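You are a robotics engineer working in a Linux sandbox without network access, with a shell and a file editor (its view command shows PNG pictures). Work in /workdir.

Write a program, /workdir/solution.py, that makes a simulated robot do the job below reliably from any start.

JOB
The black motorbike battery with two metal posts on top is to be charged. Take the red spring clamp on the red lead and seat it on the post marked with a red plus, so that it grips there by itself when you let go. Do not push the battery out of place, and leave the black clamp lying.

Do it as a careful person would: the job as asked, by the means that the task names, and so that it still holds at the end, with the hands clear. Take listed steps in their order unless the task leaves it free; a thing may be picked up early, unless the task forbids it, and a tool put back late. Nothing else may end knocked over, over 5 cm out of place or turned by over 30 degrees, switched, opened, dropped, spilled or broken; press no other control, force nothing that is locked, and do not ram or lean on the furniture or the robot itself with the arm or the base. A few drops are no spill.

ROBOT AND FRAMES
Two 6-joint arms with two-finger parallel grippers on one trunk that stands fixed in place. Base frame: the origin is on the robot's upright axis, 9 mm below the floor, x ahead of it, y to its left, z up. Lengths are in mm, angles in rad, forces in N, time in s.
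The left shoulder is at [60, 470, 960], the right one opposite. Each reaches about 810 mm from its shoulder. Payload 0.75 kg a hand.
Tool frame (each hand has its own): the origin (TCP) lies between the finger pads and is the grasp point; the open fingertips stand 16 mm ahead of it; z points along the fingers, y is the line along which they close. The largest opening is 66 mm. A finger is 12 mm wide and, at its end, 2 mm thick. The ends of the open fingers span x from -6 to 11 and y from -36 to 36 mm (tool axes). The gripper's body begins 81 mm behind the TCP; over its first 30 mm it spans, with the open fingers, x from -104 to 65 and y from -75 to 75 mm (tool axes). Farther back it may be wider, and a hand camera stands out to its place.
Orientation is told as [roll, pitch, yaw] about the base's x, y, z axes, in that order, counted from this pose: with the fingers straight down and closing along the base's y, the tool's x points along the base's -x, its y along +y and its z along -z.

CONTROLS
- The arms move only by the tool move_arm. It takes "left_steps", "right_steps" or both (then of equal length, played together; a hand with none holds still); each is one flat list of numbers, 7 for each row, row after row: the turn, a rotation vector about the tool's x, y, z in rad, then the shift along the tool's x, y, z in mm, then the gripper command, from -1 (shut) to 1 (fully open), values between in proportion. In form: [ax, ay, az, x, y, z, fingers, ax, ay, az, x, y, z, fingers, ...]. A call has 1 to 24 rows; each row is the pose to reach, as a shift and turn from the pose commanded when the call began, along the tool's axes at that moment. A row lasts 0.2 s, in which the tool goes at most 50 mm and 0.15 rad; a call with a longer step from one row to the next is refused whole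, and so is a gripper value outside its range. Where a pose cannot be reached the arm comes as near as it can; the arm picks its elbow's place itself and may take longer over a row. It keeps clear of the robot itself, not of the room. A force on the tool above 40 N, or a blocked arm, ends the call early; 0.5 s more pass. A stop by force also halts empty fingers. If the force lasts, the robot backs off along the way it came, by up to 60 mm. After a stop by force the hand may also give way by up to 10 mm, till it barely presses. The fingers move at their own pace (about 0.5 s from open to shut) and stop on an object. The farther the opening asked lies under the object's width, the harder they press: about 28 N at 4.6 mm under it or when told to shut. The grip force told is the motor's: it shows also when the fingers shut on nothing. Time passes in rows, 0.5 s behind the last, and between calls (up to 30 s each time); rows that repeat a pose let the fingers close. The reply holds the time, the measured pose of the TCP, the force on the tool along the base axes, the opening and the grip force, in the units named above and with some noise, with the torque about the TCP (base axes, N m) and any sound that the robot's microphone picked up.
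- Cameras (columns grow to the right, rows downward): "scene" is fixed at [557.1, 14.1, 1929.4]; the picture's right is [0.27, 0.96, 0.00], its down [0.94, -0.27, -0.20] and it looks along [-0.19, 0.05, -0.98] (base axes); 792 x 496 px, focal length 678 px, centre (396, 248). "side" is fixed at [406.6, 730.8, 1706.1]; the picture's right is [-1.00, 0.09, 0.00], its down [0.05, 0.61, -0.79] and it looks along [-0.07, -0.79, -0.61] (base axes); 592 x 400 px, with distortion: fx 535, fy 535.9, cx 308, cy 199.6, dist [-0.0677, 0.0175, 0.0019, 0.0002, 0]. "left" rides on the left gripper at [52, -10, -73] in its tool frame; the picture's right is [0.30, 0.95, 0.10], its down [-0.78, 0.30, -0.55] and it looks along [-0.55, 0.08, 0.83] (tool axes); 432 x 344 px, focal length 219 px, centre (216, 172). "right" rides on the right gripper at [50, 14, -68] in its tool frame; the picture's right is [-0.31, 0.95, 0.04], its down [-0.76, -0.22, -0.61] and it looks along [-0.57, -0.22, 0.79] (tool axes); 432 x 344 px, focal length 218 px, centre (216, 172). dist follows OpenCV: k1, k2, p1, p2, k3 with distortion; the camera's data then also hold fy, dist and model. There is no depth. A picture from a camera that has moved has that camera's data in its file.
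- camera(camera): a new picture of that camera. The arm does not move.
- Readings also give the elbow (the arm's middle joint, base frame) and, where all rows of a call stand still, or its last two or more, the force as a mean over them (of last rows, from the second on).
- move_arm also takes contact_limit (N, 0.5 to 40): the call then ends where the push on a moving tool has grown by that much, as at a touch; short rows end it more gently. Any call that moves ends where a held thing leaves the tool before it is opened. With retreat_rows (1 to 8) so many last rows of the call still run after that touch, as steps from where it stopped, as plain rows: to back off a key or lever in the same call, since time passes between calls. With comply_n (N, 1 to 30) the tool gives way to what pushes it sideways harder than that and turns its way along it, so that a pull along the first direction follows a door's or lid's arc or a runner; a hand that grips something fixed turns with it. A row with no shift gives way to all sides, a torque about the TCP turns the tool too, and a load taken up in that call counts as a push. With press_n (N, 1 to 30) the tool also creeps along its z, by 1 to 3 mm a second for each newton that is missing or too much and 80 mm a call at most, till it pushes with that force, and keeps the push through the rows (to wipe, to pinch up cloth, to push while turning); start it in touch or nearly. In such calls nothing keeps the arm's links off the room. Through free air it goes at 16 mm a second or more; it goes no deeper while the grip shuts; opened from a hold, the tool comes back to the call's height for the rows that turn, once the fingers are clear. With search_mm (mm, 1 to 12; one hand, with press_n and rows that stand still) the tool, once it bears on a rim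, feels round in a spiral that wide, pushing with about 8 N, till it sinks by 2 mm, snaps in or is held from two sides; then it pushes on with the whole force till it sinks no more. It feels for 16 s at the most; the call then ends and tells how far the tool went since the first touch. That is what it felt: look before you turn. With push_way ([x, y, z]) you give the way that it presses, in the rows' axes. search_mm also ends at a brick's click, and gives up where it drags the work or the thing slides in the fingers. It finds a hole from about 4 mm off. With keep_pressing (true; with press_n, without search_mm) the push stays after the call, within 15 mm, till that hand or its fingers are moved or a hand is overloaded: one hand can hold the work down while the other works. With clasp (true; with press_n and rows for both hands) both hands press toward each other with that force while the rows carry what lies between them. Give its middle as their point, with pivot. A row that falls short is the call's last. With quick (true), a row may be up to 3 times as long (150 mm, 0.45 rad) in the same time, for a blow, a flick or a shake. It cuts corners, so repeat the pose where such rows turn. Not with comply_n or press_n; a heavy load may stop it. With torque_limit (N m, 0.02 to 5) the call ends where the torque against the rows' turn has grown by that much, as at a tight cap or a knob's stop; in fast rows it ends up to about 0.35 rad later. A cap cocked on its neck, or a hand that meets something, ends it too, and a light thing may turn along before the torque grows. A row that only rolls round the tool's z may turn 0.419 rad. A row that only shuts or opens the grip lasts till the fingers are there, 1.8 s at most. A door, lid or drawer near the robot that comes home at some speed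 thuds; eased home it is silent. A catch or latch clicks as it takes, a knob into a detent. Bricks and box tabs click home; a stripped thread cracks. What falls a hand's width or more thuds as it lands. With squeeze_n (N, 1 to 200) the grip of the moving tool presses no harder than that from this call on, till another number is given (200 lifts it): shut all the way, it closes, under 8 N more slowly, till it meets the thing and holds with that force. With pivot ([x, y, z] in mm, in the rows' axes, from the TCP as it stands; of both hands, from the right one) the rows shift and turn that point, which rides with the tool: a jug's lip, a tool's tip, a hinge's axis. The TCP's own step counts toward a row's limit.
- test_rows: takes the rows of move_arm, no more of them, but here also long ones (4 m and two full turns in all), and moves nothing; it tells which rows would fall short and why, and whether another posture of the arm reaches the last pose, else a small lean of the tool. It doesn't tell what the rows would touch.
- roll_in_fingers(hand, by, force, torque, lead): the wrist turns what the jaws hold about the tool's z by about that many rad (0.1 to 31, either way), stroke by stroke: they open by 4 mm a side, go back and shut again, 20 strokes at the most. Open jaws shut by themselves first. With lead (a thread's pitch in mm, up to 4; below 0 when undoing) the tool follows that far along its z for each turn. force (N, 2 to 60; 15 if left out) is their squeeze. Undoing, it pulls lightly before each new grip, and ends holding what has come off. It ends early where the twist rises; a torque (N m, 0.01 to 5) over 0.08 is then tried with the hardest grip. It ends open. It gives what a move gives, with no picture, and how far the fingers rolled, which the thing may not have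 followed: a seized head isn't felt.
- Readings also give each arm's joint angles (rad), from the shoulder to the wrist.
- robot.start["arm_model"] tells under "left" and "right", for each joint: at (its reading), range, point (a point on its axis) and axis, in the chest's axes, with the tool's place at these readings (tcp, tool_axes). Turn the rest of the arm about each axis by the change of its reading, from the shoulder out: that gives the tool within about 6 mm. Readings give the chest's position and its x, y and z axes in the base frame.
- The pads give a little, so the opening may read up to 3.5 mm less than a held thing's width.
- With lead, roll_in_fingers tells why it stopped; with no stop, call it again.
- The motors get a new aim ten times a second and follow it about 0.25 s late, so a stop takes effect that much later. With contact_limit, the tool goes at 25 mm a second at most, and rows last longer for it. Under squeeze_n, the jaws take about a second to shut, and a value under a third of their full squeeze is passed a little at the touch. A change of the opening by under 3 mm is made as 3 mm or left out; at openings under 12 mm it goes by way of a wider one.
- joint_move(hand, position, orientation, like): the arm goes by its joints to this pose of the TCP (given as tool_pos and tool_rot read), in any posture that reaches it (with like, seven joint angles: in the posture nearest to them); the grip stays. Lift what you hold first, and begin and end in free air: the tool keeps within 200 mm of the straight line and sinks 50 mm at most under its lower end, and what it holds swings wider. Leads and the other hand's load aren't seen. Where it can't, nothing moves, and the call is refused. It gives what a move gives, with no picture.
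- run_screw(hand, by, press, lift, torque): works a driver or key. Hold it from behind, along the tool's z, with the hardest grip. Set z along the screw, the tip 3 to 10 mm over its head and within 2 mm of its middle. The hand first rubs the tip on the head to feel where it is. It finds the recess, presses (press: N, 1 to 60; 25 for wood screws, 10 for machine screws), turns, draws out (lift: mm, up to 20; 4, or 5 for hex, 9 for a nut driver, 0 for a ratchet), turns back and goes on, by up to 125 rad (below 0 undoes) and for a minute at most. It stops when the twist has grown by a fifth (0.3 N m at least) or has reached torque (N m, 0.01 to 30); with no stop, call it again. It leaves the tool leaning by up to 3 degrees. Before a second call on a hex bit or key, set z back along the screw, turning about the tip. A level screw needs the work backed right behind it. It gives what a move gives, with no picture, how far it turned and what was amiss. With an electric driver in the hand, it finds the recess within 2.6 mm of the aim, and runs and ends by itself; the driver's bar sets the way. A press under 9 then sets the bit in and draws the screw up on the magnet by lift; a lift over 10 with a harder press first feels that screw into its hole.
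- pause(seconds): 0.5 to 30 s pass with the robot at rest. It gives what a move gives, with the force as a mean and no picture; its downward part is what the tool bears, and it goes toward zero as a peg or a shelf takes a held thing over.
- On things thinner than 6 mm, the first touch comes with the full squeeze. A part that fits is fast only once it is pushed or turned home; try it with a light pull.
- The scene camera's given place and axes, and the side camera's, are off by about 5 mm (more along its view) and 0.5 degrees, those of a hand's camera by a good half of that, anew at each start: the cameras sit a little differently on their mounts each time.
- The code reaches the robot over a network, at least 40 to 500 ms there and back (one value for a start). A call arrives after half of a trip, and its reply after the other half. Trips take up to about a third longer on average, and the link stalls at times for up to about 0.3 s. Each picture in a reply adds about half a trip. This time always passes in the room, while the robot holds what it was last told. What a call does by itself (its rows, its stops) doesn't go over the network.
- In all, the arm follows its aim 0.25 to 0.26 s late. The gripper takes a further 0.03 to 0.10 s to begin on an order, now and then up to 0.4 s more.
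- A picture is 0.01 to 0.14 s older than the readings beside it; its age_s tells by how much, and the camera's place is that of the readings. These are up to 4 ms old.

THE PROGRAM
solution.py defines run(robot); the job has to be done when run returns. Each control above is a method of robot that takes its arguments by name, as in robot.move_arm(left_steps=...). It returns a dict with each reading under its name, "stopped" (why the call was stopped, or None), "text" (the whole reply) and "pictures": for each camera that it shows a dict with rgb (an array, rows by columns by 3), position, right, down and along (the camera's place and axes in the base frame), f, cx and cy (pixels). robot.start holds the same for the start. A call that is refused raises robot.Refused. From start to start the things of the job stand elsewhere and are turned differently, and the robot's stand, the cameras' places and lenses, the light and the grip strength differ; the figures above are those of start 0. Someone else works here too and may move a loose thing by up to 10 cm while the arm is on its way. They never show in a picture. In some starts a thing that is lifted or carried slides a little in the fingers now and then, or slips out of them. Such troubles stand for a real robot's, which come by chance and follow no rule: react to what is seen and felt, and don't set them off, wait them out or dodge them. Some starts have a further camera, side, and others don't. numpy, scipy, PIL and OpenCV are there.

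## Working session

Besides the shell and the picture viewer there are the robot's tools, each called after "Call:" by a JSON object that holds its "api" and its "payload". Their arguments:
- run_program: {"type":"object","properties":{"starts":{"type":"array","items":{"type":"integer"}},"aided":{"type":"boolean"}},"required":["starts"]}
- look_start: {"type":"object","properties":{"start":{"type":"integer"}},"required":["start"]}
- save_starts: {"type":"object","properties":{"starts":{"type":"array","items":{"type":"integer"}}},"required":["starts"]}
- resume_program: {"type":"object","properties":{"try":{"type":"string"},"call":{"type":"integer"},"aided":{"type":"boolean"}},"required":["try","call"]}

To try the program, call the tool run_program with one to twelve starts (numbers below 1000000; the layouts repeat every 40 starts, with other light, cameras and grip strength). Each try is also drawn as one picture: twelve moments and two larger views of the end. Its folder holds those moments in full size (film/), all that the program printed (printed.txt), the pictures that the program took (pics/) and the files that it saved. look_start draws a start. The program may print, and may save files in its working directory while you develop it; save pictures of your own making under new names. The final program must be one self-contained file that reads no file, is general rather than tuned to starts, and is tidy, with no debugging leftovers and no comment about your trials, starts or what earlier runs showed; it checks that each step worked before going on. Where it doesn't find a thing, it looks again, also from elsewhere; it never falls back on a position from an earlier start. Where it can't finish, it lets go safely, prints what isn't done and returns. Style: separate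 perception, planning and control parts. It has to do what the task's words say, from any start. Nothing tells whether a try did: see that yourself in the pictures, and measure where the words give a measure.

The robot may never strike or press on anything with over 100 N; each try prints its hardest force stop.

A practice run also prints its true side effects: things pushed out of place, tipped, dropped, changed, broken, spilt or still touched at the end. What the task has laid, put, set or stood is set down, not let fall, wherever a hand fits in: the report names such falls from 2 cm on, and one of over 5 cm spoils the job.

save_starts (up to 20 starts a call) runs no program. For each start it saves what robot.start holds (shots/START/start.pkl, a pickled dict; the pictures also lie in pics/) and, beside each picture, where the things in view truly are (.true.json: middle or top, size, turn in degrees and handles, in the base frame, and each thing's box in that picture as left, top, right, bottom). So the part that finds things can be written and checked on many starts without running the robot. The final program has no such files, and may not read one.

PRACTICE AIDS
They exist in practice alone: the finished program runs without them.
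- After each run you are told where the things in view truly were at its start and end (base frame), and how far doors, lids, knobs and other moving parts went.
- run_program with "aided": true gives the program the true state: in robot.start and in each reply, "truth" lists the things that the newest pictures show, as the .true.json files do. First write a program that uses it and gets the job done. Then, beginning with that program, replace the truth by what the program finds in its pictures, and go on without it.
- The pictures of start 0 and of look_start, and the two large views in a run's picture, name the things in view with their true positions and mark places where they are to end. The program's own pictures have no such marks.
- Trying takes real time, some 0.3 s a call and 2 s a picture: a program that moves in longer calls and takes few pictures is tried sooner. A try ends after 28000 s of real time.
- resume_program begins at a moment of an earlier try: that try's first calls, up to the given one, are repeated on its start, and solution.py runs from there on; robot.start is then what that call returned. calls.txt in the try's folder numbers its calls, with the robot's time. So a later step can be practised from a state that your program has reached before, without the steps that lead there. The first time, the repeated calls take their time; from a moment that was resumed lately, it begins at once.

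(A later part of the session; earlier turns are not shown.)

```bash
cd /workdir && cat build.sh && wc -l src/*.py && cat src/90_job.py
```

```text
#!/bin/sh
cd /workdir
cat src/[0-9]*.py > solution.py
for f in "$@"; do cat dev/$f.py >> solution.py; done
python -m py_compile solution.py
  125 src/10_geometry.py
  100 src/20_shapes.py
  228 src/30_fit.py
  134 src/35_find.py
  292 src/50_plan.py
  114 src/70_control.py
  353 src/90_job.py
 1346 total
# ==================================================================================================
# The job
# ==================================================================================================


@dataclass
class Hold:
    """The clamp in a hand, with its pose in that hand's tool frame."""
    arm: Arm
    grasp: Grasp
    pose: np.ndarray

    @property
    def lost(self):
        return self.arm.opening < JAW_THICKNESS - 2

    def follow(self, view, slide):
        """Take in a view from the holding hand; tells whether it showed the clamp."""
        found = find_held(view, self.pose, slide, 0.015 if self.grasp.on_jaw else 0.1)
        if found:
            self.pose = inverse(view.tool) @ found.pose
        return found is not None

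    def look(self, slide=1.5):
        """Take a view from the holding hand, and make sure that the hold is still sound."""
        if self.lost:
            raise Setback('the clamp slipped out of the fingers')
        view = self.arm.camera.look()
        if not self.follow(view, slide):
            raise Unfit('the clamp is not to be seen between the fingers')
        pads_from_end = moved(inverse(self.pose), PAD)[2]
        if abs(tilt_of(self.pose) - self.grasp.tilt) > 0.45 or pads_from_end < 2:
            raise Unfit('the clamp has shifted too far between the fingers')
        view.blockers += placed(CLAMP, view.tool @ self.pose)
        return view


class Job:
    ATTEMPTS = 12
    AIM_OFFSETS = [0 * X, 2.5 * X, -2.5 * X, 2.5 * Y, -2.5 * Y]
    HARDEST_PUSH = 35.0

    def __init__(self, robot):
        self.robot = robot
        self.arms = [Arm(robot, side) for side in ('left', 'right')]
        self.battery = self.clamp = self.first_place = self.hold = self.seated = None
        self.lead_caught, self.yaws_tried = False, []

    # ---- Getting about ----

    def other(self, arm):
        return self.arms[arm is self.arms[0]]

    def free_arms(self):
        return [self.other(self.hold.arm)] if self.hold else self.arms

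    def obstacles(self, arm):
        found = [Solid(moved(self.other(arm).tool, hand_points(FULL_OPENING)))]
        if self.battery is not None:
            bench = box((4000, 4000, 1000), self.battery[:3, 3] - Z * (BATTERY_HEIGHT + 500))
            found += [Solid(bench), *placed(BATTERY, self.battery)]
        if self.seated is not None:
            found += placed(CLAMP, self.seated)
        return found

    def travel(self, arm, tool):
        points = hand_points(FULL_OPENING)
        if arm not in self.free_arms():
            points = np.vstack([points, corners_of(CLAMP, self.hold.pose)])
        start = arm.kinematics.joints(arm.command)
        arm.glide(*route(arm.kinematics, start, arm.posture(tool), points, self.obstacles(arm)))

    def park(self, arm, waist=0.0):
        if apart(arm.tool, arm.kinematics.aloft(waist))[0] > 80:
            self.travel(arm, arm.kinematics.aloft(waist))

    # ---- Looking ----

    def fixed_views(self):
        return (take_view(self.robot, camera) for camera in ('scene', 'side')
                if camera in self.robot.start['pictures'])

    def all_views(self):
        """Views from the fixed cameras and the free hands, the arms in one place after another."""
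        for inward in (0, 0.8, -0.6):
            for arm in self.free_arms():
                self.park(arm, -inward if arm.side == 'left' else inward)
            yield from self.fixed_views()
            yield from (arm.camera.look() for arm in self.free_arms())

    def locate_battery(self, views):
        ahead = pose(place=np.add(self.robot.start['chest position'], (450, 0, 40)))
        expected, radius = (ahead, 850) if self.battery is None else (self.battery, 300)
        for view in views:
            if found := find(view, BATTERY, np.eye(3), expected, radius):
                if self.battery is None:
                    self.lead_caught = stands_on_lead(view, levelled(found.pose))
                self.battery = levelled(found.pose)
                return True
        return False

    def locate_clamp(self, views):
        """Look for the red clamp on the bench around the battery, and on its lid."""
        for view in views:
            for level, radius in ((-BATTERY_HEIGHT, 600), (0, 150)):
                expected = self.battery @ pose(LYING, Z * (level + JAW_THICKNESS / 2))
                if found := find(view, CLAMP, LYING, expected, radius):
                    self.clamp = levelled(found.pose, LYING)
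                    return True
        return False

    def stands_on_post(self):
        guess = Estimate(self.seated, spread(3, 0.06))
        return any(best_fit(view, CLAMP, [guess.loosened(0, 0.005, view.pose)], FAIR)
                   for view in self.fixed_views())

    def survey(self):
        if not self.locate_battery(self.all_views()):
            raise Setback('the battery is not to be seen')
        if not self.locate_clamp(self.all_views()):
            raise Setback('the red clamp is not to be seen')
        if self.first_place is None:
            self.first_place = self.clamp

    # ---- Taking hold and letting go ----

    def approach(self, arm, grasp, clamp):
        """Bring the open hand before the clamp's expected pose and find the clamp from there."""
        self.travel(arm, arm.kinematics.drawn_in(clamp @ shifted(grasp.pose, 150 * X)))
        view = arm.camera.look()
        found = find(view, CLAMP, LYING, clamp, 180)
        if not found:
            raise Setback('the clamp is not where it was')
        return Track(CLAMP, found, view.tool)

    @staticmethod
    def take_hold(arm, grasp, track):
        """Close in on the clamp step by step, looking after each, and shut the fingers on it."""
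        arm.set_opening(grasp.opening)
        for short, tolerance in ((70, 20), (25, 2.5), (0, 3), (0, 2), (0, 2)):
            target = track.pose @ shifted(grasp.pose, short * X)
            arm.settle(arm.kinematics.drawn_in(target) if short > 50 else target, tolerance)
            if not track.update(arm.camera.look()):
                raise Setback('lost sight of the clamp')
            miss = moved(inverse(track.pose) @ track.tool, FINGERTIP) - moved(grasp.pose, FINGERTIP)
            if np.all(np.abs(miss) < (2, 4, 1.5)):
                break
        arm.set_opening(0)
        return Hold(arm, grasp, inverse(track.tool) @ track.pose)

    def lift(self):
        """Lift the clamp a little, so that it squares up between the pads, and then clear."""
        arm, start = self.hold.arm, self.hold.arm.command
        off_the_bench = arm.posture(shifted(start, 25 * Z))
        arm.glide(off_the_bench, pace=10)
        if not self.hold.grasp.fits(arm.opening):
            self.hold = None
            arm.glide(arm.posture(start), pace=10)
            raise Setback('the fingers did not close on the clamp as meant')
        self.hold.look(2.5)
        arm.glide(raised(off_the_bench, 145 / norm(start[:3, 3] - arm.kinematics.shoulder)))

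    @staticmethod
    def let_go(arm, opening=FULL_OPENING):
        arm.set_opening(opening)
        back = shifted(arm.tool, -70 * arm.tool[:3, 2] + 20 * Z)
        arm.glide(arm.posture(arm.kinematics.drawn_in(back, 0.3)), pace=10)

    # ---- Steps ----

    def pick_up(self):
        """Take up the clamp, planning anew if it or the battery has moved in the meantime."""
        self.survey()
        for _ in range(3):
            plan = plan_pick_up(self.arms, self.clamp, self.battery)
            if plan is None:
                raise Setback('neither hand can reach the clamp')
            arm, grasp = plan
            self.park(self.other(arm))
            track, battery = self.approach(arm, grasp, self.clamp), self.battery
            self.locate_battery(self.fixed_views())
            if np.any(apart(self.clamp, track.pose) > (45, 0.3)):
                self.clamp = levelled(track.pose, LYING)
            elif np.all(apart(self.battery, battery) < (15, 0.15)):
                self.hold = self.take_hold(arm, grasp, track)
                self.lift()
                return
        raise Setback('the things keep changing place')

    def short_of_lead(self):
        """Whether the lead may not reach: it is caught under the battery and the clamp has far to
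        go from there, or seating it keeps failing."""
        to_post = moved(self.battery, POST_TOP) - far_corner(self.battery)
        far_to_go = norm(to_post[:2]) > 2 * POST_TOP[0] or not self.hold.grasp.on_jaw
        failures = len(self.yaws_tried)
        return failures > 1 or self.lead_caught and (far_to_go or failures > 0)

    def draw_slack(self):
        """Pull the lead steeply up from under the battery, and come back."""
        hold, arm, here = self.hold, self.hold.arm, self.hold.arm.command
        hold.look(2.5)
        if pull := plan_pull(arm.kinematics, here, hold.pose, self.first_place, self.battery):
            start, end = pull
            self.travel(arm, arm.kinematics.tool(start))
            with suppress(Setback):  # a lead that holds fast only ends the pull early
                arm.glide(end, pace=8)
            arm.glide(start)
            self.travel(arm, here)

    def hand_over(self):
        """Hold the clamp upright by its handles for the other hand to take it by the jaw."""
        given, taker = self.hold, self.other(self.hold.arm)
        given.look(4)
        _, where = plan_handover(given.arm.kinematics, taker.kinematics, given.pose,
                                 self.first_place, self.battery)
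        _, yaw = plan_seat(taker.kinematics, inverse(BEST_GRASP.pose), self.battery)
        if where is None or yaw is None:
            raise Unfit('the clamp cannot be handed over')
        self.travel(given.arm, where @ HALF_TURN @ inverse(given.pose))
        where = given.look(4).tool @ given.pose @ HALF_TURN
        taken = self.take_hold(taker, BEST_GRASP, self.approach(taker, BEST_GRASP, where))
        if not BEST_GRASP.fits(taker.opening):
            raise Setback('the other hand did not get hold of the jaw')
        self.hold = taken
        self.let_go(given.arm)

    def find_post(self, yaw):
        """Bring the lid into the holding hand's view and start following it."""
        arm = self.hold.arm
        for pitch in (0.8, 0.6, 1.0):
            self.travel(arm, plan_view(arm.kinematics, arm.camera, self.hold.pose, self.battery,
                                       yaw, pitch))
            view = self.hold.look(2.5)
            if found := find(view, BATTERY, np.eye(3), self.battery, 180):
                if np.any(apart(found.pose, self.battery) > (50, 0.3)):
                    self.battery = levelled(found.pose)
                    break
                return Track(BATTERY, found, view.tool)
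        raise Setback('the battery is not where it was')

    def line_up(self, track, yaw, from_afar):
        """Hover over the post, looking down on it steeply at first and with the clamp upright at
        last. Returns the tool's pose, as the readings have it, with the jaw on the post's top."""
        hold, arm, unseen = self.hold, self.hold.arm, 0
        flattest = min(0.3, tilt_of(hold.pose) + 0.1)
        hovers = [(0.62, 45), (0.55, 10)] if from_afar else []
        hovers += [(pitch, 2) for pitch in np.arange(0.38, flattest, -0.17)] + [(-np.inf, 0)] * 3
        for pitch, stand_off in hovers:
            hover = plan_hover(arm.camera, hold.pose, on_post(track.pose, yaw), pitch, stand_off)
            arm.settle(arm.kinematics.drawn_in(hover, 0.5 if stand_off else 0.2), 4 + stand_off / 3)
            unseen = 0 if track.update(hold.look()) else unseen + 1
            if unseen > 1:
                raise Setback('lost sight of the post')
            miss = inverse(on_post(track.pose, yaw)) @ track.tool @ hold.pose
            if not stand_off and norm(miss[:2, 3]) < 4 and angle_between(miss[:3, 2], Z) < 0.05:
                break
        return shifted(track.tool, -on_post(self.battery, yaw)[:3, :3] @ miss[:3, 3])

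    def push_on(self, contact):
        """Push down harder and harder, unless the jaw sinks past the post; tells whether the
        clamp snapped on."""
        arm, force = self.hold.arm, 0.0
        arm.heard = ''
        arm.settle(shifted(contact, 5 * Z), 1.0)
        while 'snap' not in arm.heard and max(force, norm(arm.force)) < self.HARDEST_PUSH - 1:
            force += np.clip(0.7 * (self.HARDEST_PUSH - norm(arm.force)), 1, 6)
            arm.press(contact, -force * Z)
            if (contact - arm.tool)[2, 3] > 9:
                break
        arm.press(contact, 0 * Z)
        return 'snap' in arm.heard

    def seat(self):
        hold = self.hold
        self.park(self.other(hold.arm))
        hold.look(2.5)
        _, yaw = plan_seat(hold.arm.kinematics, hold.pose, self.battery, self.yaws_tried)
        if yaw is None:
            raise Unfit('the post cannot be reached with this hold')
        self.yaws_tried.append(yaw)
        track, seat = self.find_post(yaw), on_post(self.battery, yaw)
        for count, offset in enumerate(self.AIM_OFFSETS):
            contact = self.line_up(track, yaw, from_afar=count == 0)
            if self.push_on(shifted(contact, seat[:3, :3] @ offset)):
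                self.seated = seat
                return
        raise Unfit('the clamp did not snap on')

    def release(self):
        """Let go, take the hand away, and see that the clamp stays on the post."""
        arm = self.hold.arm
        track = Track(CLAMP, Estimate(arm.tool @ self.hold.pose, spread(3, 0.08)), arm.tool)
        self.hold = None
        self.let_go(arm)
        seen = track.update(arm.camera.look())
        self.park(arm)
        if not (seen or self.stands_on_post()):
            self.seated = None
            raise Setback('the clamp did not stay on the post')

    def put_down(self):
        hold, arm = self.hold, self.hold.arm
        hold.follow(arm.camera.look(), 2.5)
        way = plan_put_down(arm.kinematics, hold.pose, self.first_place, self.battery)
        if way is None:
            raise Setback('there is no place to lay the clamp')
        self.travel(arm, arm.kinematics.drawn_in(shifted(way[0], 90 * Z)))
        arm.touch_down(way)
        self.hold = None
        self.let_go(arm, hold.grasp.opening)

    def recover(self, setback):
        """Get to where an attempt can begin: a sound hold or none, and the free fingers open."""
        if self.hold and self.hold.lost:
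            self.hold = None
        for arm in self.free_arms():
            if arm.fingers < 1:
                self.let_go(arm, max(arm.opening, BEST_GRASP.opening))
                arm.set_opening(FULL_OPENING)
        if self.hold and isinstance(setback, Unfit):
            self.put_down()

    def attempt(self):
        if not self.hold:
            self.pick_up()
        if self.short_of_lead():
            self.draw_slack()
        self.locate_battery(self.fixed_views())
        if not self.hold.grasp.on_jaw:
            self.hand_over()
        self.seat()
        self.release()

    def run(self):
        setback = None
        for _ in range(self.ATTEMPTS):
            try:
                self.recover(setback)
                self.attempt()
                print('The red clamp grips the plus post.')
                return
            except Setback as latest:
                setback = latest
                print(f'Setback: {setback}.')
        try:
            self.recover(Unfit())
        except Setback as latest:
            print(f'Setback: {latest}.')
        print('Not done: the red clamp is not seated on the plus post.')


def run(robot):
    Job(robot).run()
```

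```bash
cd /workdir && cat src/50_plan.py src/70_control.py
```

```text
# ==================================================================================================
# Planning
# ==================================================================================================


class Kinematics:
    """One arm: waist, shoulder, elbow, forearm roll, wrist bend and hand roll, all zero with the
    arm stretched out ahead. The limits keep the wrist bent, away from its singular posture."""
    AXES = (Z, Y, Y, X, Y, X)
    LOWEST = np.array([-2.9, -3.0, 0.2, -2.9, 0.3, -2.95])
    HIGHEST = np.array([2.9, -0.2, 2.8, 2.9, 2.15, 2.95])

    def __init__(self, start, side):
        model = start['arm_model'][side]
        points = np.array([*model['point'], model['tcp']]) + start['chest position']
        self.shoulder = points[1]
        self.upper, self.fore, self.palm = norm(np.diff(points[1::2], axis=0))

    def chain(self, joints):
        """The tool's pose, and each joint's axis and place."""
        turned, place = np.eye(3), self.shoulder
        axes, places, links = [], [], (0, self.upper, self.fore, 0, 0, self.palm)
        for axis, angle, link in zip(self.AXES, joints, links):
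            axes.append(turned @ axis)
            places.append(place)
            turned = turned @ turn(axis * angle)
            place = place + turned[:, 0] * link
        return pose(turned @ turn(Y * np.pi / 2), place), np.array(axes), np.array(places)

    def tool(self, joints):
        return self.chain(joints)[0]

    def jacobian(self, joints):
        tool, axes, places = self.chain(joints)
        return np.hstack([np.cross(axes, tool[:3, 3] - places), axes]).T

    def rising(self, joints):
        """Joint changes that raise the tool by about 1 mm, sparing a nearly straight elbow."""
        weighted = self.jacobian(joints) * np.repeat((1, 1e4), 3)[:, None]
        return np.linalg.pinv(np.vstack([weighted, 110 * np.eye(6)[2]]))[:, 2]

    def joints(self, tool):
        """The joint angles for a tool pose; out of reach, the elbow comes out straight."""
        wrist = tool[:3, 3] - self.palm * tool[:3, 2] - self.shoulder
        upper, fore = self.upper, self.fore
        elbow = np.arccos(np.clip((wrist @ wrist - upper**2 - fore**2) / (2 * upper * fore), -1, 1))
        lift = (-np.arcsin(unit(wrist)[2])
                - np.arctan2(fore * np.sin(elbow), upper + fore * np.cos(elbow)))
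        forearm = turn(Z * heading(wrist)) @ turn(Y * (lift + elbow))
        hand = forearm.T @ tool[:3, :3] @ turn(-Y * np.pi / 2)
        return np.array([heading(wrist), lift, elbow, np.arctan2(hand[1, 0], -hand[2, 0]),
                         np.arccos(np.clip(hand[0, 0], -1, 1)), np.arctan2(hand[0, 1], hand[0, 2])])

    def strain(self, tool):
        """A cost that grows as elbow or wrist straighten; infinite out of reach."""
        joints = self.joints(tool)
        if np.any((joints < self.LOWEST) | (joints > self.HIGHEST)):
            return np.inf
        return 6 * max(0, 0.9 - joints[2]) ** 2 + 8 * max(0, 0.6 - joints[4]) ** 2

    def drawn_in(self, tool, elbow=0.65):
        """The pose, shifted level towards the shoulder if the elbow would be straighter than
        given, and with every joint within its limits."""
        wrist = tool[:3, 3] - self.palm * tool[:3, 2] - self.shoulder
        reach = (self.upper + self.fore) * np.cos(elbow / 2)
        excess = norm(wrist[:2]) - np.sqrt(max(reach**2 - wrist[2] ** 2, 0))
        joints = self.joints(shifted(tool, -max(excess, 0) * unit(wrist * (1, 1, 0))))
        return self.tool(np.clip(joints, self.LOWEST, self.HIGHEST))

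    def aloft(self, waist=0.0):
        """A pose well above the work, from which the hand's camera looks over the bench."""
        hand = pose(turn(-0.4 * Y) @ FINGERS_DOWN, (260, 0, 250))
        return pose(turn(Z * waist), self.shoulder) @ hand


@lru_cache
def hand_points(opening):
    """Points on the hand's surface, in the tool frame: fingers, rail, camera, bracket and wrist."""
    def span(low, high):
        return np.linspace(low, high, 2 + int(abs(high - low) // 15))
    finger = finger_shape(opening)[0].corners
    half = np.vstack([np.linspace(finger[:4], finger[4:], 7).reshape(-1, 3),
                      grid(span(-25, 26), span(opening / 2, opening / 2 + 30), [-70]),
                      grid(span(-34, 34), span(0, 35), (-81, -108)),
                      grid(span(-27, 27), [55], (-81, -108)),
                      grid(span(-20, 20), [75], (-81, -95, -108)),
                      grid(span(40, 66), span(0, 28), (-63, -85)),
                      grid(span(-112, -35), span(0, 23), (-82, -135)),
                      grid(span(-32, 32), span(0, 34), span(-125, -215))])
    return np.vstack([half, half * (1, -1, 1)])


def clearance(points, obstacles):
    return min((obstacle.distance(points).min() for obstacle in obstacles), default=np.inf)


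def crowding(tool, opening, obstacles):
    """A cost that grows as the hand nears an obstacle; infinite where they might touch."""
    room = clearance(moved(tool, hand_points(opening)), obstacles)
    return 0.01 * max(0, 18 - room) ** 2 if room > 5 else np.inf


def standing_above(clamp, battery):
    """The battery's parts that reach higher than a lying clamp's middle."""
    return [part for part in placed(BATTERY, battery) if part.corners[:, 2].max() > clamp[2, 3]]


def cheapest(options):
    """The (cost, choice) pair of least cost; the choice is None where all costs are infinite."""
    return min([(np.inf, None), *options], key=lambda option: option[0])


def raised(joints, angle):
    """The posture with the whole arm swung up about the shoulder."""
    return joints - angle * np.eye(6)[1]


def route(kinematics, start, goal, points, obstacles):
    """Joint postures from start to goal, the shoulder raised as the carried points need it."""
    @lru_cache
    def risk(begin, end):
        way = np.subtract(end, begin)
        count = int(norm(way) / 0.04) + 1
        rooms = [clearance(moved(kinematics.tool(begin + share * way), points), obstacles)
                 for share in np.arange(0.5, count) / count]
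        return norm(way) * np.mean(np.maximum(4.5 - np.array(rooms) / 10, 0) ** 3)

    options = []
    for first, last in grid(*[(0, 0.1, 0.2, 0.32, 0.5)] * 2):
        stops = [start, raised(start, first), raised(goal, last), goal]
        risks = [risk(tuple(begin), tuple(end)) for begin, end in zip(stops, stops[1:])]
        options.append((first + last + sum(risks), stops[1:]))
    return cheapest(options)[1]


@dataclass(frozen=True)
class Grasp:
    """A pinch across the clamp's jaw or handles. The fingers come from the clamp's x side, point
    towards its jaw by tilt, and lean about its length."""
    on_jaw: bool
    tilt: float
    lean: float = 0.0

    @property
    def opening(self):
        return 42.0 if self.on_jaw else 60.0

    @property
    def pose(self):
        """The tool's pose in the clamp's frame."""
        axes = turn(Z * self.lean) @ turn(-Y * self.tilt) @ np.array([-Z, -Y, -X]).T
        underside, along = (-JAW_THICKNESS / 2, 9.5 - 13 * self.tilt) if self.on_jaw else (-7, 52)
        height = underside + 1 + abs(np.sin(self.lean)) * self.opening / 2
        return pose(axes, np.array([height, height * np.tan(self.lean), along]) - axes @ FINGERTIP)

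    def fits(self, opening):
        return JAW_WIDTH - 3 < opening < JAW_WIDTH + 1 if self.on_jaw else 29 < opening < 44


def pick_up_options(kinematics, clamp, obstacles, on_jaw, tilt):
    for lean in np.linspace(-0.4, 0.4, 9):
        grasp = Grasp(on_jaw, tilt, lean)
        tool = clamp @ grasp.pose
        cost = kinematics.strain(tool) + (10 if on_jaw else 30) * lean**2
        if cost < np.inf:
            yield cost + crowding(tool, grasp.opening, obstacles), grasp


def on_post(battery, yaw):
    """The pose of the clamp standing upright on the plus post."""
    return battery @ pose(turn(Z * yaw), POST_TOP)


def plan_seat(kinematics, held, battery, tried=()):
    """The cost and yaw of the best way to stand a clamp, held at this pose, on the post. The
    fingers must not point upward, and the hand keeps off the far side, where the lead runs, and
    off the yaws that were tried in vain."""
    obstacles = placed([part for part in BATTERY if part.distance(POST_TOP) > 2], battery)
    options = []
    for yaw in np.arange(72) * np.pi / 36:
        tool = on_post(battery, yaw) @ inverse(held)
        ahead, _, upward = tool[:3, 2]
        cost = (2 * kinematics.strain(tool) + 0.1 * kinematics.joints(tool)[4]
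                + 2 * max(0, 0.4 - ahead) ** 2 + 0.5 * sum(np.cos(yaw - np.array(tried)) > 0.98))
        if cost < np.inf and upward < 0.12:
            options.append((cost + crowding(tool, JAW_WIDTH, obstacles), yaw))
    return cheapest(options)


def plan_view(kinematics, camera, held, battery, yaw, pitch):
    """A pose, the fingers pitched down by about this much, that shows the lid past the clamp."""
    eye = camera.mount[:3, 3]
    sight = unit(camera.outermost_sight + unit(held[:3, 3] - eye))
    options = []
    for nod, swing, distance in grid(np.linspace(0.3, 1.0, 8), (-0.3, 0, 0.3), (150, 185, 230)):
        axes = (on_post(battery, yaw + swing) @ Grasp(True, nod).pose)[:3, :3]
        tool = pose(axes, moved(battery, POST_TOP * 0.6) - axes @ (eye + distance * sight))
        cost = 4 * (nod - pitch) ** 2 + 3 * swing**2 + abs(distance - 185) / 200
        options.append((cost + min(20, kinematics.strain(tool)), tool))
    return kinematics.drawn_in(cheapest(options)[1], 0.4)


def plan_hover(camera, held, seat, pitch, stand_off):
    """The tool's pose, pitched down by at least this much, with the jaw so far over its seat that
    the camera sees the post down to its foot, and then drawn back along the line of sight."""
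    tool = pose(turn(min(0, tilt_of(held) - pitch) * Y)) @ inverse(held)
    eye, sight = (tool @ camera.mount)[:3, 3], tool[:3, :3] @ camera.outermost_sight
    eye_above_lid = 3 - 0.65 * sight[2] * norm(eye)
    rise = max(14, eye_above_lid - POST_TOP[2] - eye[2]) * Z
    return seat @ shifted(tool, rise + stand_off * unit(eye + rise))


BEST_GRASP = Grasp(True, 0.35)


def plan_handover(giver, taker, held, clamp, battery):
    """The cost and pose of the clamp upright in the air between the hands, facing the taker."""
    middle = np.array([clamp[0, 3], (giver.shoulder + taker.shoulder)[1] / 2, battery[2, 3] + 100])
    facing, obstacles = heading(taker.shoulder - giver.shoulder), placed(BATTERY, battery)
    options = []
    for x, y, z, swing in grid((0, 40, 80), (-60, 0, 60), (0, 40), (-0.3, 0, 0.3)):
        where = pose(turn(Z * (facing + swing)), middle + (x, y, z))
        giving = where @ HALF_TURN @ inverse(held)
        cost = giver.strain(giving) + taker.strain(where @ BEST_GRASP.pose)
        if cost < np.inf:
            cost += crowding(shifted(giving, -20 * Z), FULL_OPENING, obstacles)
            options.append((cost + (80 - x + z) / 200 + swing**2, where))
    return cheapest(options)


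def plan_pick_up(arms, clamp, battery):
    """The arm and grasp to begin with: by the jaw to seat the clamp directly, else by the handles
    to hand it over, else in any way that lets it be laid somewhere better."""
    obstacles, options = standing_above(clamp, battery), []
    for arm, other in (arms, arms[::-1]):
        own, others = arm.kinematics, other.kinematics
        for on_jaw, tilt in itertools.product((True, False), np.linspace(-0.3, 0.45, 11)):
            cost, grasp = cheapest(pick_up_options(own, clamp, obstacles, on_jaw, tilt))
            if cost >= cheapest(options)[0]:
                continue
            held = inverse(Grasp(on_jaw, tilt).pose)
            if on_jaw:
                onward = plan_seat(own, held, battery)[0] + 4 * (tilt - 0.35) ** 2
            elif cost + 2 < cheapest(options)[0] and tilt < 0.1:
                onward = (2 + tilt**2 + plan_handover(own, others, held, clamp, battery)[0]
                          + plan_seat(others, inverse(BEST_GRASP.pose), battery)[0])
            else:
                continue
            options.append((cost + min(onward, 8 + tilt**2), (arm, grasp)))
    return cheapest(options)[1]


def plan_pull(kinematics, tool, held, clamp, battery):
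    """The postures at the start and end of a pull that draws the lead from under the battery.
    The handles point along the lead, which rises at a slope where it neither carries the battery
    along nor rolls it away. On its way there the hand should swing out over the bench."""
    line = turn(Z * np.copysign(2.25, (clamp - battery)[1, 3])) @ turn(-Y * (np.pi / 2 + 1.08))
    now, options = kinematics.joints(tool), []
    for roll in np.arange(32) * np.pi / 16:
        taut = pose(line @ turn(Z * roll), far_corner(battery)) @ shifted(inverse(held), -490 * Z)
        end = kinematics.joints(taut)
        start = end + (0, 0.19, 0.13, 0, 0, 0)
        inward = max(0, (tool - kinematics.tool((now + start) / 2))[0, 3] + 50)
        options.append((kinematics.strain(taut) + norm(start - now) + inward / 20, (start, end)))
    return cheapest(options)[1]


def plan_put_down(kinematics, held, clamp, battery):
    """The tool's poses for laying the clamp near where it lay or, failing that, on the lid. Where
    its handles hang down, they touch first and the hand comes down in an arc about their ends."""
    droop = max(0, -0.1 - tilt_of(held))
    flat = pivoted(held, droop)
    half = HANDLE_ENDS / 2
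    spots = [(np.hypot(y, z) / 150 + abs(swing),
              clamp @ pose(turn(X * swing), half + (0, y, z)) @ pose(place=-half))
             for y, z, swing in grid((-45, -25, 0, 25, 45), (0, 30), (-0.6, -0.3, 0, 0.3, 0.6))]
    spots += [(5, battery @ pose(turn(Z * yaw)) @ pose(LYING, (-42, 0, JAW_THICKNESS / 2)))
              for yaw in np.outer((1, -1), (0.8, 1.2, 1.6, 2.0, 2.4)).flat]
    options = []
    for detour, spot in spots:
        obstacles = standing_above(spot, battery)
        retaking = min(2, crowding(spot @ BEST_GRASP.pose, 50.0, obstacles))
        for lean in (-0.4, -0.2, 0, 0.2, 0.4):
            tool = spot @ pose(turn(Z * lean), 15 * abs(lean) * X) @ inverse(flat)
            cost = detour + retaking + kinematics.strain(tool) + 10 * lean**2
            if cost < cheapest(options)[0]:
                arc = [shifted(tool, tool[:3, :3] @ moved(flat - pivoted(held, angle), HANDLE_ENDS))
                       for angle in np.linspace(0, droop, 6)]
                options.append((cost + crowding(tool, 50.0, obstacles), arc))
    return cheapest(options)[1]


# ==================================================================================================
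# Control
# ==================================================================================================


class Setback(Exception):
    """A step did not work out."""


class Unfit(Setback):
    """The job cannot be done with the present hold on the clamp."""


class Arm:
    """Moves one arm. Its joints are soft and stick, so exact poses are always entered from the
    same side, with the command set off by what the readings show to be missing."""
    STIFFNESS = np.array([150, 145, 300, 50, 50, 20]) * 1000.0  # N mm / rad
    STICKING = np.array([0.012, 0.045, 0.025, 0.015, 0.015, 0.015])
    LIMITS = Kinematics.LOWEST - 0.1, Kinematics.HIGHEST + 0.04

    def __init__(self, robot, side):
        self.robot, self.side = robot, side
        self.kinematics = Kinematics(robot.start, side)
        self.readings = robot.start
        self.command = self.tool
        self.fingers = 1.0
        self.offset = np.zeros(6)
        self.heard = ''
        self.camera = HandCamera(robot, self)

    @property
    def tool(self):
        axes = Rotation.from_euler('xyz', self.readings[self.side + '_tool_rot']).as_matrix()
        return pose(axes @ FINGERS_DOWN, self.readings[self.side + '_tool_pos'])

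    @property
    def opening(self):
        return self.readings[self.side + '_finger_gap']

    @property
    def force(self):
        latest = self.readings[self.side + '_force']
        return np.array(self.readings.get(self.side + '_mean force', latest))

    def play(self, tools):
        """Command one pose a row."""
        for first in range(0, len(tools), 24):
            batch = tools[first:first + 24]
            steps = [inverse(self.command) @ tool for tool in batch]
            rows = np.ravel([[*turn_vector(step), *step[:3, 3], self.fingers] for step in steps])
            try:
                self.readings = self.robot.move_arm(**{self.side + '_steps': rows.tolist()})
            except self.robot.Refused as refusal:
                raise Setback(f'the {self.side} arm refused a move: {refusal}') from refusal
            self.heard += str(self.readings.get('heard', ''))
            self.command = batch[-1]
            if self.readings['stopped'] or np.any(apart(self.command, self.tool) > (120, 0.4)):
                self.command = self.tool
                raise Setback(f"the {self.side} arm: {self.readings['stopped'] or 'fell short'}")

    def glide(self, *postures, pace=25.0, rest=1):
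        """Go through joint postures, at most pace mm a row, and rest for some rows."""
        here, path = self.kinematics.joints(self.command), []
        for there in np.clip(postures, *self.LIMITS):
            rates = np.array([self.kinematics.jacobian(joints) @ (there - here)
                              for joints in np.linspace(here, there, 5)])
            rows = max(norm(rates[:, :3]).max() / pace, norm(rates[:, 3:]).max() / 0.1)
            path.extend(np.linspace(here, there, int(rows) + 2)[1:])
            here = there
        self.play([self.kinematics.tool(joints) for joints in path + [here] * rest])

    def posture(self, tool):
        joints = self.kinematics.joints(tool)
        if np.any(joints != np.clip(joints, *self.LIMITS)):
            raise Setback(f'the {self.side} arm cannot reach there')
        return joints

    def settle(self, tool, tolerance):
        """Come down on a pose, again and again until the readings are within tolerance of it,
        easing off where something bears the hand."""
        goal = self.posture(tool)
        rising, levers = self.kinematics.rising(goal), self.kinematics.jacobian(goal)[2]
        run_up = 12 * rising + self.STICKING * (1, -1, -1, *np.copysign(1, rising[3:]))
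        for gain in (1.0, 0.7, 0.5, 0.5):
            aim = goal + self.offset
            self.glide(aim + run_up, aim + run_up, aim, pace=10)
            missing = goal - self.kinematics.joints(self.tool)
            relief = max(0, self.force[2] - 10) * levers / self.STIFFNESS
            self.offset = np.clip(self.offset + gain * missing + relief, -0.06, 0.06)
            if norm((self.tool - tool)[:3, 3] * (1, 1, 0.5)) < tolerance:
                break

    def press(self, tool, force):
        """From settled just above a pose, bear on what is there with about this force."""
        goal = self.posture(tool)
        give = force @ self.kinematics.jacobian(goal)[:3] / self.STIFFNESS
        self.glide(goal + self.offset + give, pace=4, rest=3)

    def touch_down(self, way):
        """Follow poses down to a little above the last, then feel for what bears the hand."""
        above = [shifted(tool, max(0, (way[-1] - tool)[2, 3] + 24) * Z) for tool in way]
        self.glide(*[self.posture(self.kinematics.drawn_in(tool, 0.3)) for tool in above], pace=10)
        self.settle(above[-1], 5)
        start = self.tool
        for depth in range(4, 50, 4):
            self.press(shifted(start, -depth * Z), 0 * Z)
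            if (start - self.tool)[2, 3] < depth - 7:
                break

    def set_opening(self, opening):
        self.fingers = 2 * opening / FULL_OPENING - 1
        self.play([self.command] * 4)
```

```bash
cd /workdir && cat src/10_geometry.py src/20_shapes.py; cat dev/held.py; cat dev/tail.py; ls runs | tail -20
```

```text
"""Seat the red charging clamp on the plus post of the motorbike battery.

The hand takes the lying clamp by its copper jaw, stands it upright over the post, lines the
two up in its own camera and pushes until the clamp snaps on.
Lengths are in mm, angles in rad, forces in N; a pose is a 4 x 4 matrix.
"""
import itertools
from contextlib import suppress
from dataclasses import dataclass
from functools import lru_cache

import cv2
import numpy as np
from scipy.spatial import ConvexHull
from scipy.spatial.transform import Rotation

# ==================================================================================================
# Geometry
# ==================================================================================================

X, Y, Z = np.eye(3)
FINGERS_DOWN = np.diag([-1.0, 1.0, -1.0])
HALF_TURN = np.diag([-1.0, -1.0, 1.0, 1.0])


def norm(vectors):
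    return np.sqrt(np.einsum('...i,...i', vectors, vectors))


def unit(vectors):
    return vectors / np.maximum(norm(vectors), 1e-9)[..., None]


def turn(vector):
    return Rotation.from_rotvec(vector).as_matrix()


def turn_vector(matrix):
    return Rotation.from_matrix(matrix[:3, :3]).as_rotvec()


def angle_between(a, b):
    return np.arccos(np.clip(unit(a) @ unit(b), -1, 1))


def heading(vector):
    return np.arctan2(vector[1], vector[0])


def pose(axes=np.eye(3), place=(0, 0, 0)):
    matrix = np.eye(4)
    matrix[:3, :3], matrix[:3, 3] = axes, place
    return matrix


def inverse(matrix):
    return pose(matrix[:3, :3].T, -matrix[:3, :3].T @ matrix[:3, 3])


def moved(matrix, points):
    return np.asarray(points, float) @ matrix[:3, :3].T + matrix[:3, 3]


def shifted(matrix, by):
    return pose(matrix[:3, :3], matrix[:3, 3] + by)


def apart(one, other):
    """The distance and the angle between two poses."""
    step = inverse(one) @ other
    return np.array([norm(step[:3, 3]), norm(turn_vector(step))])


def levelled(matrix, resting=np.eye(3)):
    """The pose at the same place and heading that rests as given on a level surface."""
    return pose(turn(Z * heading(matrix[:3, :3] @ resting[0])) @ resting, matrix[:3, 3])


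def grid(*values):
    return np.array(list(itertools.product(*values)), float)


def box(size, middle=(0, 0, 0), axes=np.eye(3)):
    return moved(pose(axes, middle), grid(*[(-s / 2, s / 2) for s in size]))


class Solid:
    """A convex part: the hull of some corners, grown by a rounding radius."""

    def __init__(self, corners, finish=None, rounding=0.0):
        self.corners, self.finish, self.rounding = corners, finish, rounding
        hull = ConvexHull(corners)
        self.planes = hull.equations
        edges = [(face, other, *np.delete(hull.simplices[face], k))
                 for (face, k), other in np.ndenumerate(hull.neighbors)
                 if other > face and self.planes[face, :3] @ self.planes[other, :3] < 0.999]
        self.edge_faces, self.edge_ends = np.hsplit(np.array(edges), 2)

    def placed(self, where):
        return Solid(moved(where, self.corners), self.finish, self.rounding)

    def heights(self, points):
        return points @ self.planes[:, :3].T + self.planes[:, 3]

    def distance(self, points):
        """A lower bound on each point's distance from the part, negative inside it."""
        return self.heights(points).max(axis=-1) - self.rounding

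    def visible_edges(self, eye):
        """The silhouette and, on a faceted part, the long creases that face the eye."""
        facing = (self.heights(eye) > 0)[self.edge_faces].sum(axis=1)
        edges = self.corners[self.edge_ends]
        creases = self.finish.faceted & (facing == 2) & (norm(edges[:, 1] - edges[:, 0]) > 10)
        return edges[(facing == 1) | creases]

    def hides(self, eye, points):
        """Whether the part lies on the line of sight to each point."""
        near = self.heights(eye) - self.rounding
        rise = self.heights(points) - self.rounding - near
        crossing = -near / np.where(rise == 0, 1e-9, rise)
        enters = np.where(rise < 0, crossing, 0).max(axis=-1)
        leaves = np.where(rise >= 0, crossing, 1).min(axis=-1)
        return enters < np.minimum(leaves, 1 - 1e-4)


# ==================================================================================================
# Shapes
# ==================================================================================================

# Clamp frame: origin on the jaw's end face, z towards the handles, y across them, x up as it lies.
JAW_THICKNESS, JAW_WIDTH, JAW_LENGTH = 18.0, 22.0, 24.0
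HANDLE_ENDS = np.array([0.0, 0.0, 84.0])
LYING = turn(Y * (np.pi / 2 + 0.07)) @ turn(Z * np.pi)

# Battery frame: origin in the middle of the lid, x towards the plus post, z up.
BATTERY_HEIGHT = 121.0
POST_TOP = np.array([53.8, 0.0, 15.0])

# Tool frame: origin between the pads, z along the fingers, y as they close, x to the camera's side.
FINGERTIP = np.array([3.3, 0.0, 16.2])
PAD = np.array([3.0, 0.0, 7.0])
FULL_OPENING = 66.0


@dataclass(eq=False)
class Finish:
    """How a part looks: how much its outline counts, the usual change of red, green and blue on
    stepping out of it, how much any other change counts, and its colour if that is telling."""
    weight: float
    step_out: tuple = (0, 0, 0)
    any_change: float = 0.0
    colour: str = None
    faceted: bool = False


COPPER = Finish(1.0, any_change=0.6)
FACE = Finish(1.0, any_change=0.6)
HANDLE = Finish(1.0, (-1, 0.7, 0.3), colour='red')
CASE = Finish(0.7, (0.4, 0.4, 0.2), any_change=0.25)
POST = Finish(1.5, any_change=0.6, faceted=True)
PLUS = Finish(2.0, (-1, 0.2, 0.1), colour='red')
MINUS = Finish(2.0, (0.3, 0, -1), colour='blue')
FINGER = Finish(1.0, (0.6, 0.4, 0.2))


def bevelled_box(size, middle, finish, bevel, axes=np.eye(3)):
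    sizes = np.subtract(size, 2 * bevel * (1 - np.eye(3)))
    return Solid(np.vstack([box(each, middle, axes) for each in sizes]), finish)


def clamp_shape():
    jaw = bevelled_box((JAW_THICKNESS, JAW_WIDTH, JAW_LENGTH), Z * JAW_LENGTH / 2, COPPER, 2.0)
    face = Solid(box((0.02, JAW_WIDTH - 4, JAW_LENGTH - 4),
                     (JAW_THICKNESS / 2 + 0.05, 0, JAW_LENGTH / 2)), FACE)
    handles = [bevelled_box((8.0, 16.0, 61.8), (0, 11.0 * side, 54.4), HANDLE, 2.0,
                            turn(-0.16 * side * X)) for side in (1, -1)]
    return [jaw, face, *handles]


def battery_shape():
    shape = [bevelled_box((151.4, 89, 17.5), (0, 0, -8.75), CASE, 1.5),
             bevelled_box((147.8, 85.5, 106), (0, 0, 53 - BATTERY_HEIGHT), CASE, 1.2)]
    profile = np.array([(7, 0, 0), (7, 0, POST_TOP[2] - 0.9), (6.1, 0, POST_TOP[2])])
    post = np.vstack([profile @ turn(Z * angle) for angle in np.arange(0.5, 8) * np.pi / 4])
    for side, mark in ((1, PLUS), (-1, MINUS)):
        shape.append(Solid(post + side * POST_TOP[0] * X, POST))
        shape.append(Solid(box((18.5, 18.5, 0.1), (side * POST_TOP[0] / 2, 0, 0.6)), mark))
    return shape


def finger_shape(opening, rounding=0.0):
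    """The two wedge-shaped fingers."""
    tip = grid((-1.8, 8.4), (0, 0.4), [FINGERTIP[2]])
    root = tip + 75 * grid((-0.302, 0.229), (0.07, 0.36), [-1])
    corners = np.vstack([tip, root]) + Y * opening / 2
    return [Solid(corners * (1, side, 1), FINGER, rounding) for side in (1, -1)]


def tilt_of(held):
    """How far the fingers point towards the jaw of a clamp at this pose in the tool frame."""
    return np.arctan2(-held[2, 2], -held[0, 2])


def pivoted(held, angle):
    """The held clamp's pose once it has pivoted between the pads to that much more tilt."""
    return pose(turn(-angle * Y), PAD) @ shifted(held, -PAD)


def placed(shape, where):
    return [part.placed(where) for part in shape]


def corners_of(shape, where):
    return moved(where, np.vstack([part.corners for part in shape]))


def far_corner(battery):
    """The corner of the battery's foot that is farthest from the robot, towards the charger."""
    corners = corners_of(BATTERY, battery)
    return corners[np.argmax(corners @ (X - Z))]


CLAMP, BATTERY = clamp_shape(), battery_shape()


exec(open('/workdir/dev/fits.py').read().split("if __name__")[0])
L,F=log2(sys.argv[1]);lo,hi=(int(x) for x in sys.argv[2:4])
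class R: pass
r=R();r.start=L[0][1];A={s:Arm(r,s) for s in('left','right')}
txt={int(l.split()[0]):l.strip() for l in open(glob.glob(f'/workdir/runs/{sys.argv[1]}/printed.txt')[0]) if l[0].isdigit()}
for n in range(lo,min(hi+1,len(L))):
    if L[n][0]=='move': print(txt[n][:150]);continue
    cam=list(L[n][1]['pictures'])[0];o=''
    for name in ('clamp','battery'):
        fs=[f for f in F if f['n']==n and f['name']==name]
        if fs and cam in A:
            f=max(fs,key=lambda f:f['support'][0]);h=A[cam].camera.mount@inverse(f['cam'])@f['pose']
            o+=f"  tilt {tilt_of(h):.2f} pad {moved(inverse(h),PAD).round(1)}" if name=='clamp' else f"  post {moved(h,POST_TOP).round(1)}"
            o+=f" Q{f['support'][0]:.2f}"
    t=[(t['centre'],t['tilt']) for t in L[n][1].get('truth',[]) if t['name']=='charging clamp' and t['centre'][2]>915]
    print(n,' ',cam,o,*t)


# ---------------------------------------------------------------- development only
import pickle, time, traceback
np.set_printoptions(precision=2, suppress=True, linewidth=200)
_run, _fit = run, fit_pose
FITS = []
def fit_pose(view, shape, guess, region=None):
    e = _fit(view, shape, guess, region); blockers = view.blockers
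    name = 'clamp' if shape is CLAMP else 'battery' if shape is BATTERY else 'fingers'
    d = inverse(guess.pose) @ e.pose
    FITS.append(dict(n=len(LOG) - 1, pic=view.pic, cam=view.pose.copy(), name=name, guess=(guess.pose, guess.covariance), pose=e.pose, cov=e.covariance, support=[e.quality], slant=view.slant,
                     blockers=[(b.corners, b.rounding) for b in blockers]))
    print(f'      fit{len(FITS) - 1}', name, e.pose[:3, 3].round(1), 'd', d[:3, 3].round(1), (turn_vector(d) * 57.3).round(1), 'Q', round(float(e.quality), 2))
    return e
_vinit = View.__init__
def _vi(self, picture):
    _vinit(self, picture); self.pic = picture
View.__init__ = _vi
LOG = []
class Proxy:
    def __init__(s, robot):
        s.r = robot; s.start = robot.start; s.Refused = robot.Refused; LOG.append(('start', robot.start))
    def move_arm(s, **kw):
        r = s.r.move_arm(**kw); LOG.append(('move', r)); h = 'left' if 'left_steps' in kw else 'right'
        who = [f.name for f in traceback.extract_stack()][-5:-2]
        print(len(LOG) - 1, h[0], '>'.join(w for w in who if w != 'glide'), r['clock'], r[h + '_tool_pos'], 'e,w', round(r[h + '_joint angles'][3] - .197, 2), r[h + '_joint angles'][5], 'F', r.get(h + '_mean force', r[h + '_force']), 'gap', r[h + '_finger_gap'], r['stopped'] or '', r.get('heard', ''))
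        return r
    def camera(s, **kw):
        r = s.r.camera(**kw); LOG.append(('cam', r))
        print(len(LOG) - 1, 'cam', kw['camera'], *[(t['centre'], t['yaw'], t['tilt']) for t in r.get('truth', []) if t['name'] in ('charging clamp', 'motorbike battery') and (t['name'][0] == 'm' or t['centre'][2] > 915)])
        return r
    def __getattr__(s, k): return getattr(s.r, k)
def run(robot):
    try: _run(Proxy(robot))
    finally:
        print('cpu', time.process_time())
        print(' ' * 4000)
        pickle.dump((LOG, FITS), open('log2.pkl', 'wb'))
028_start22
029_start93
030_start49
031_start45
032_start102
032_start133
032_start22
032_start62
033_start102
033_start22
033_start53
033_start62
034_start23
034_start24
034_start25
034_start26
034_start27
034_start28
034_start29
035_start29
```

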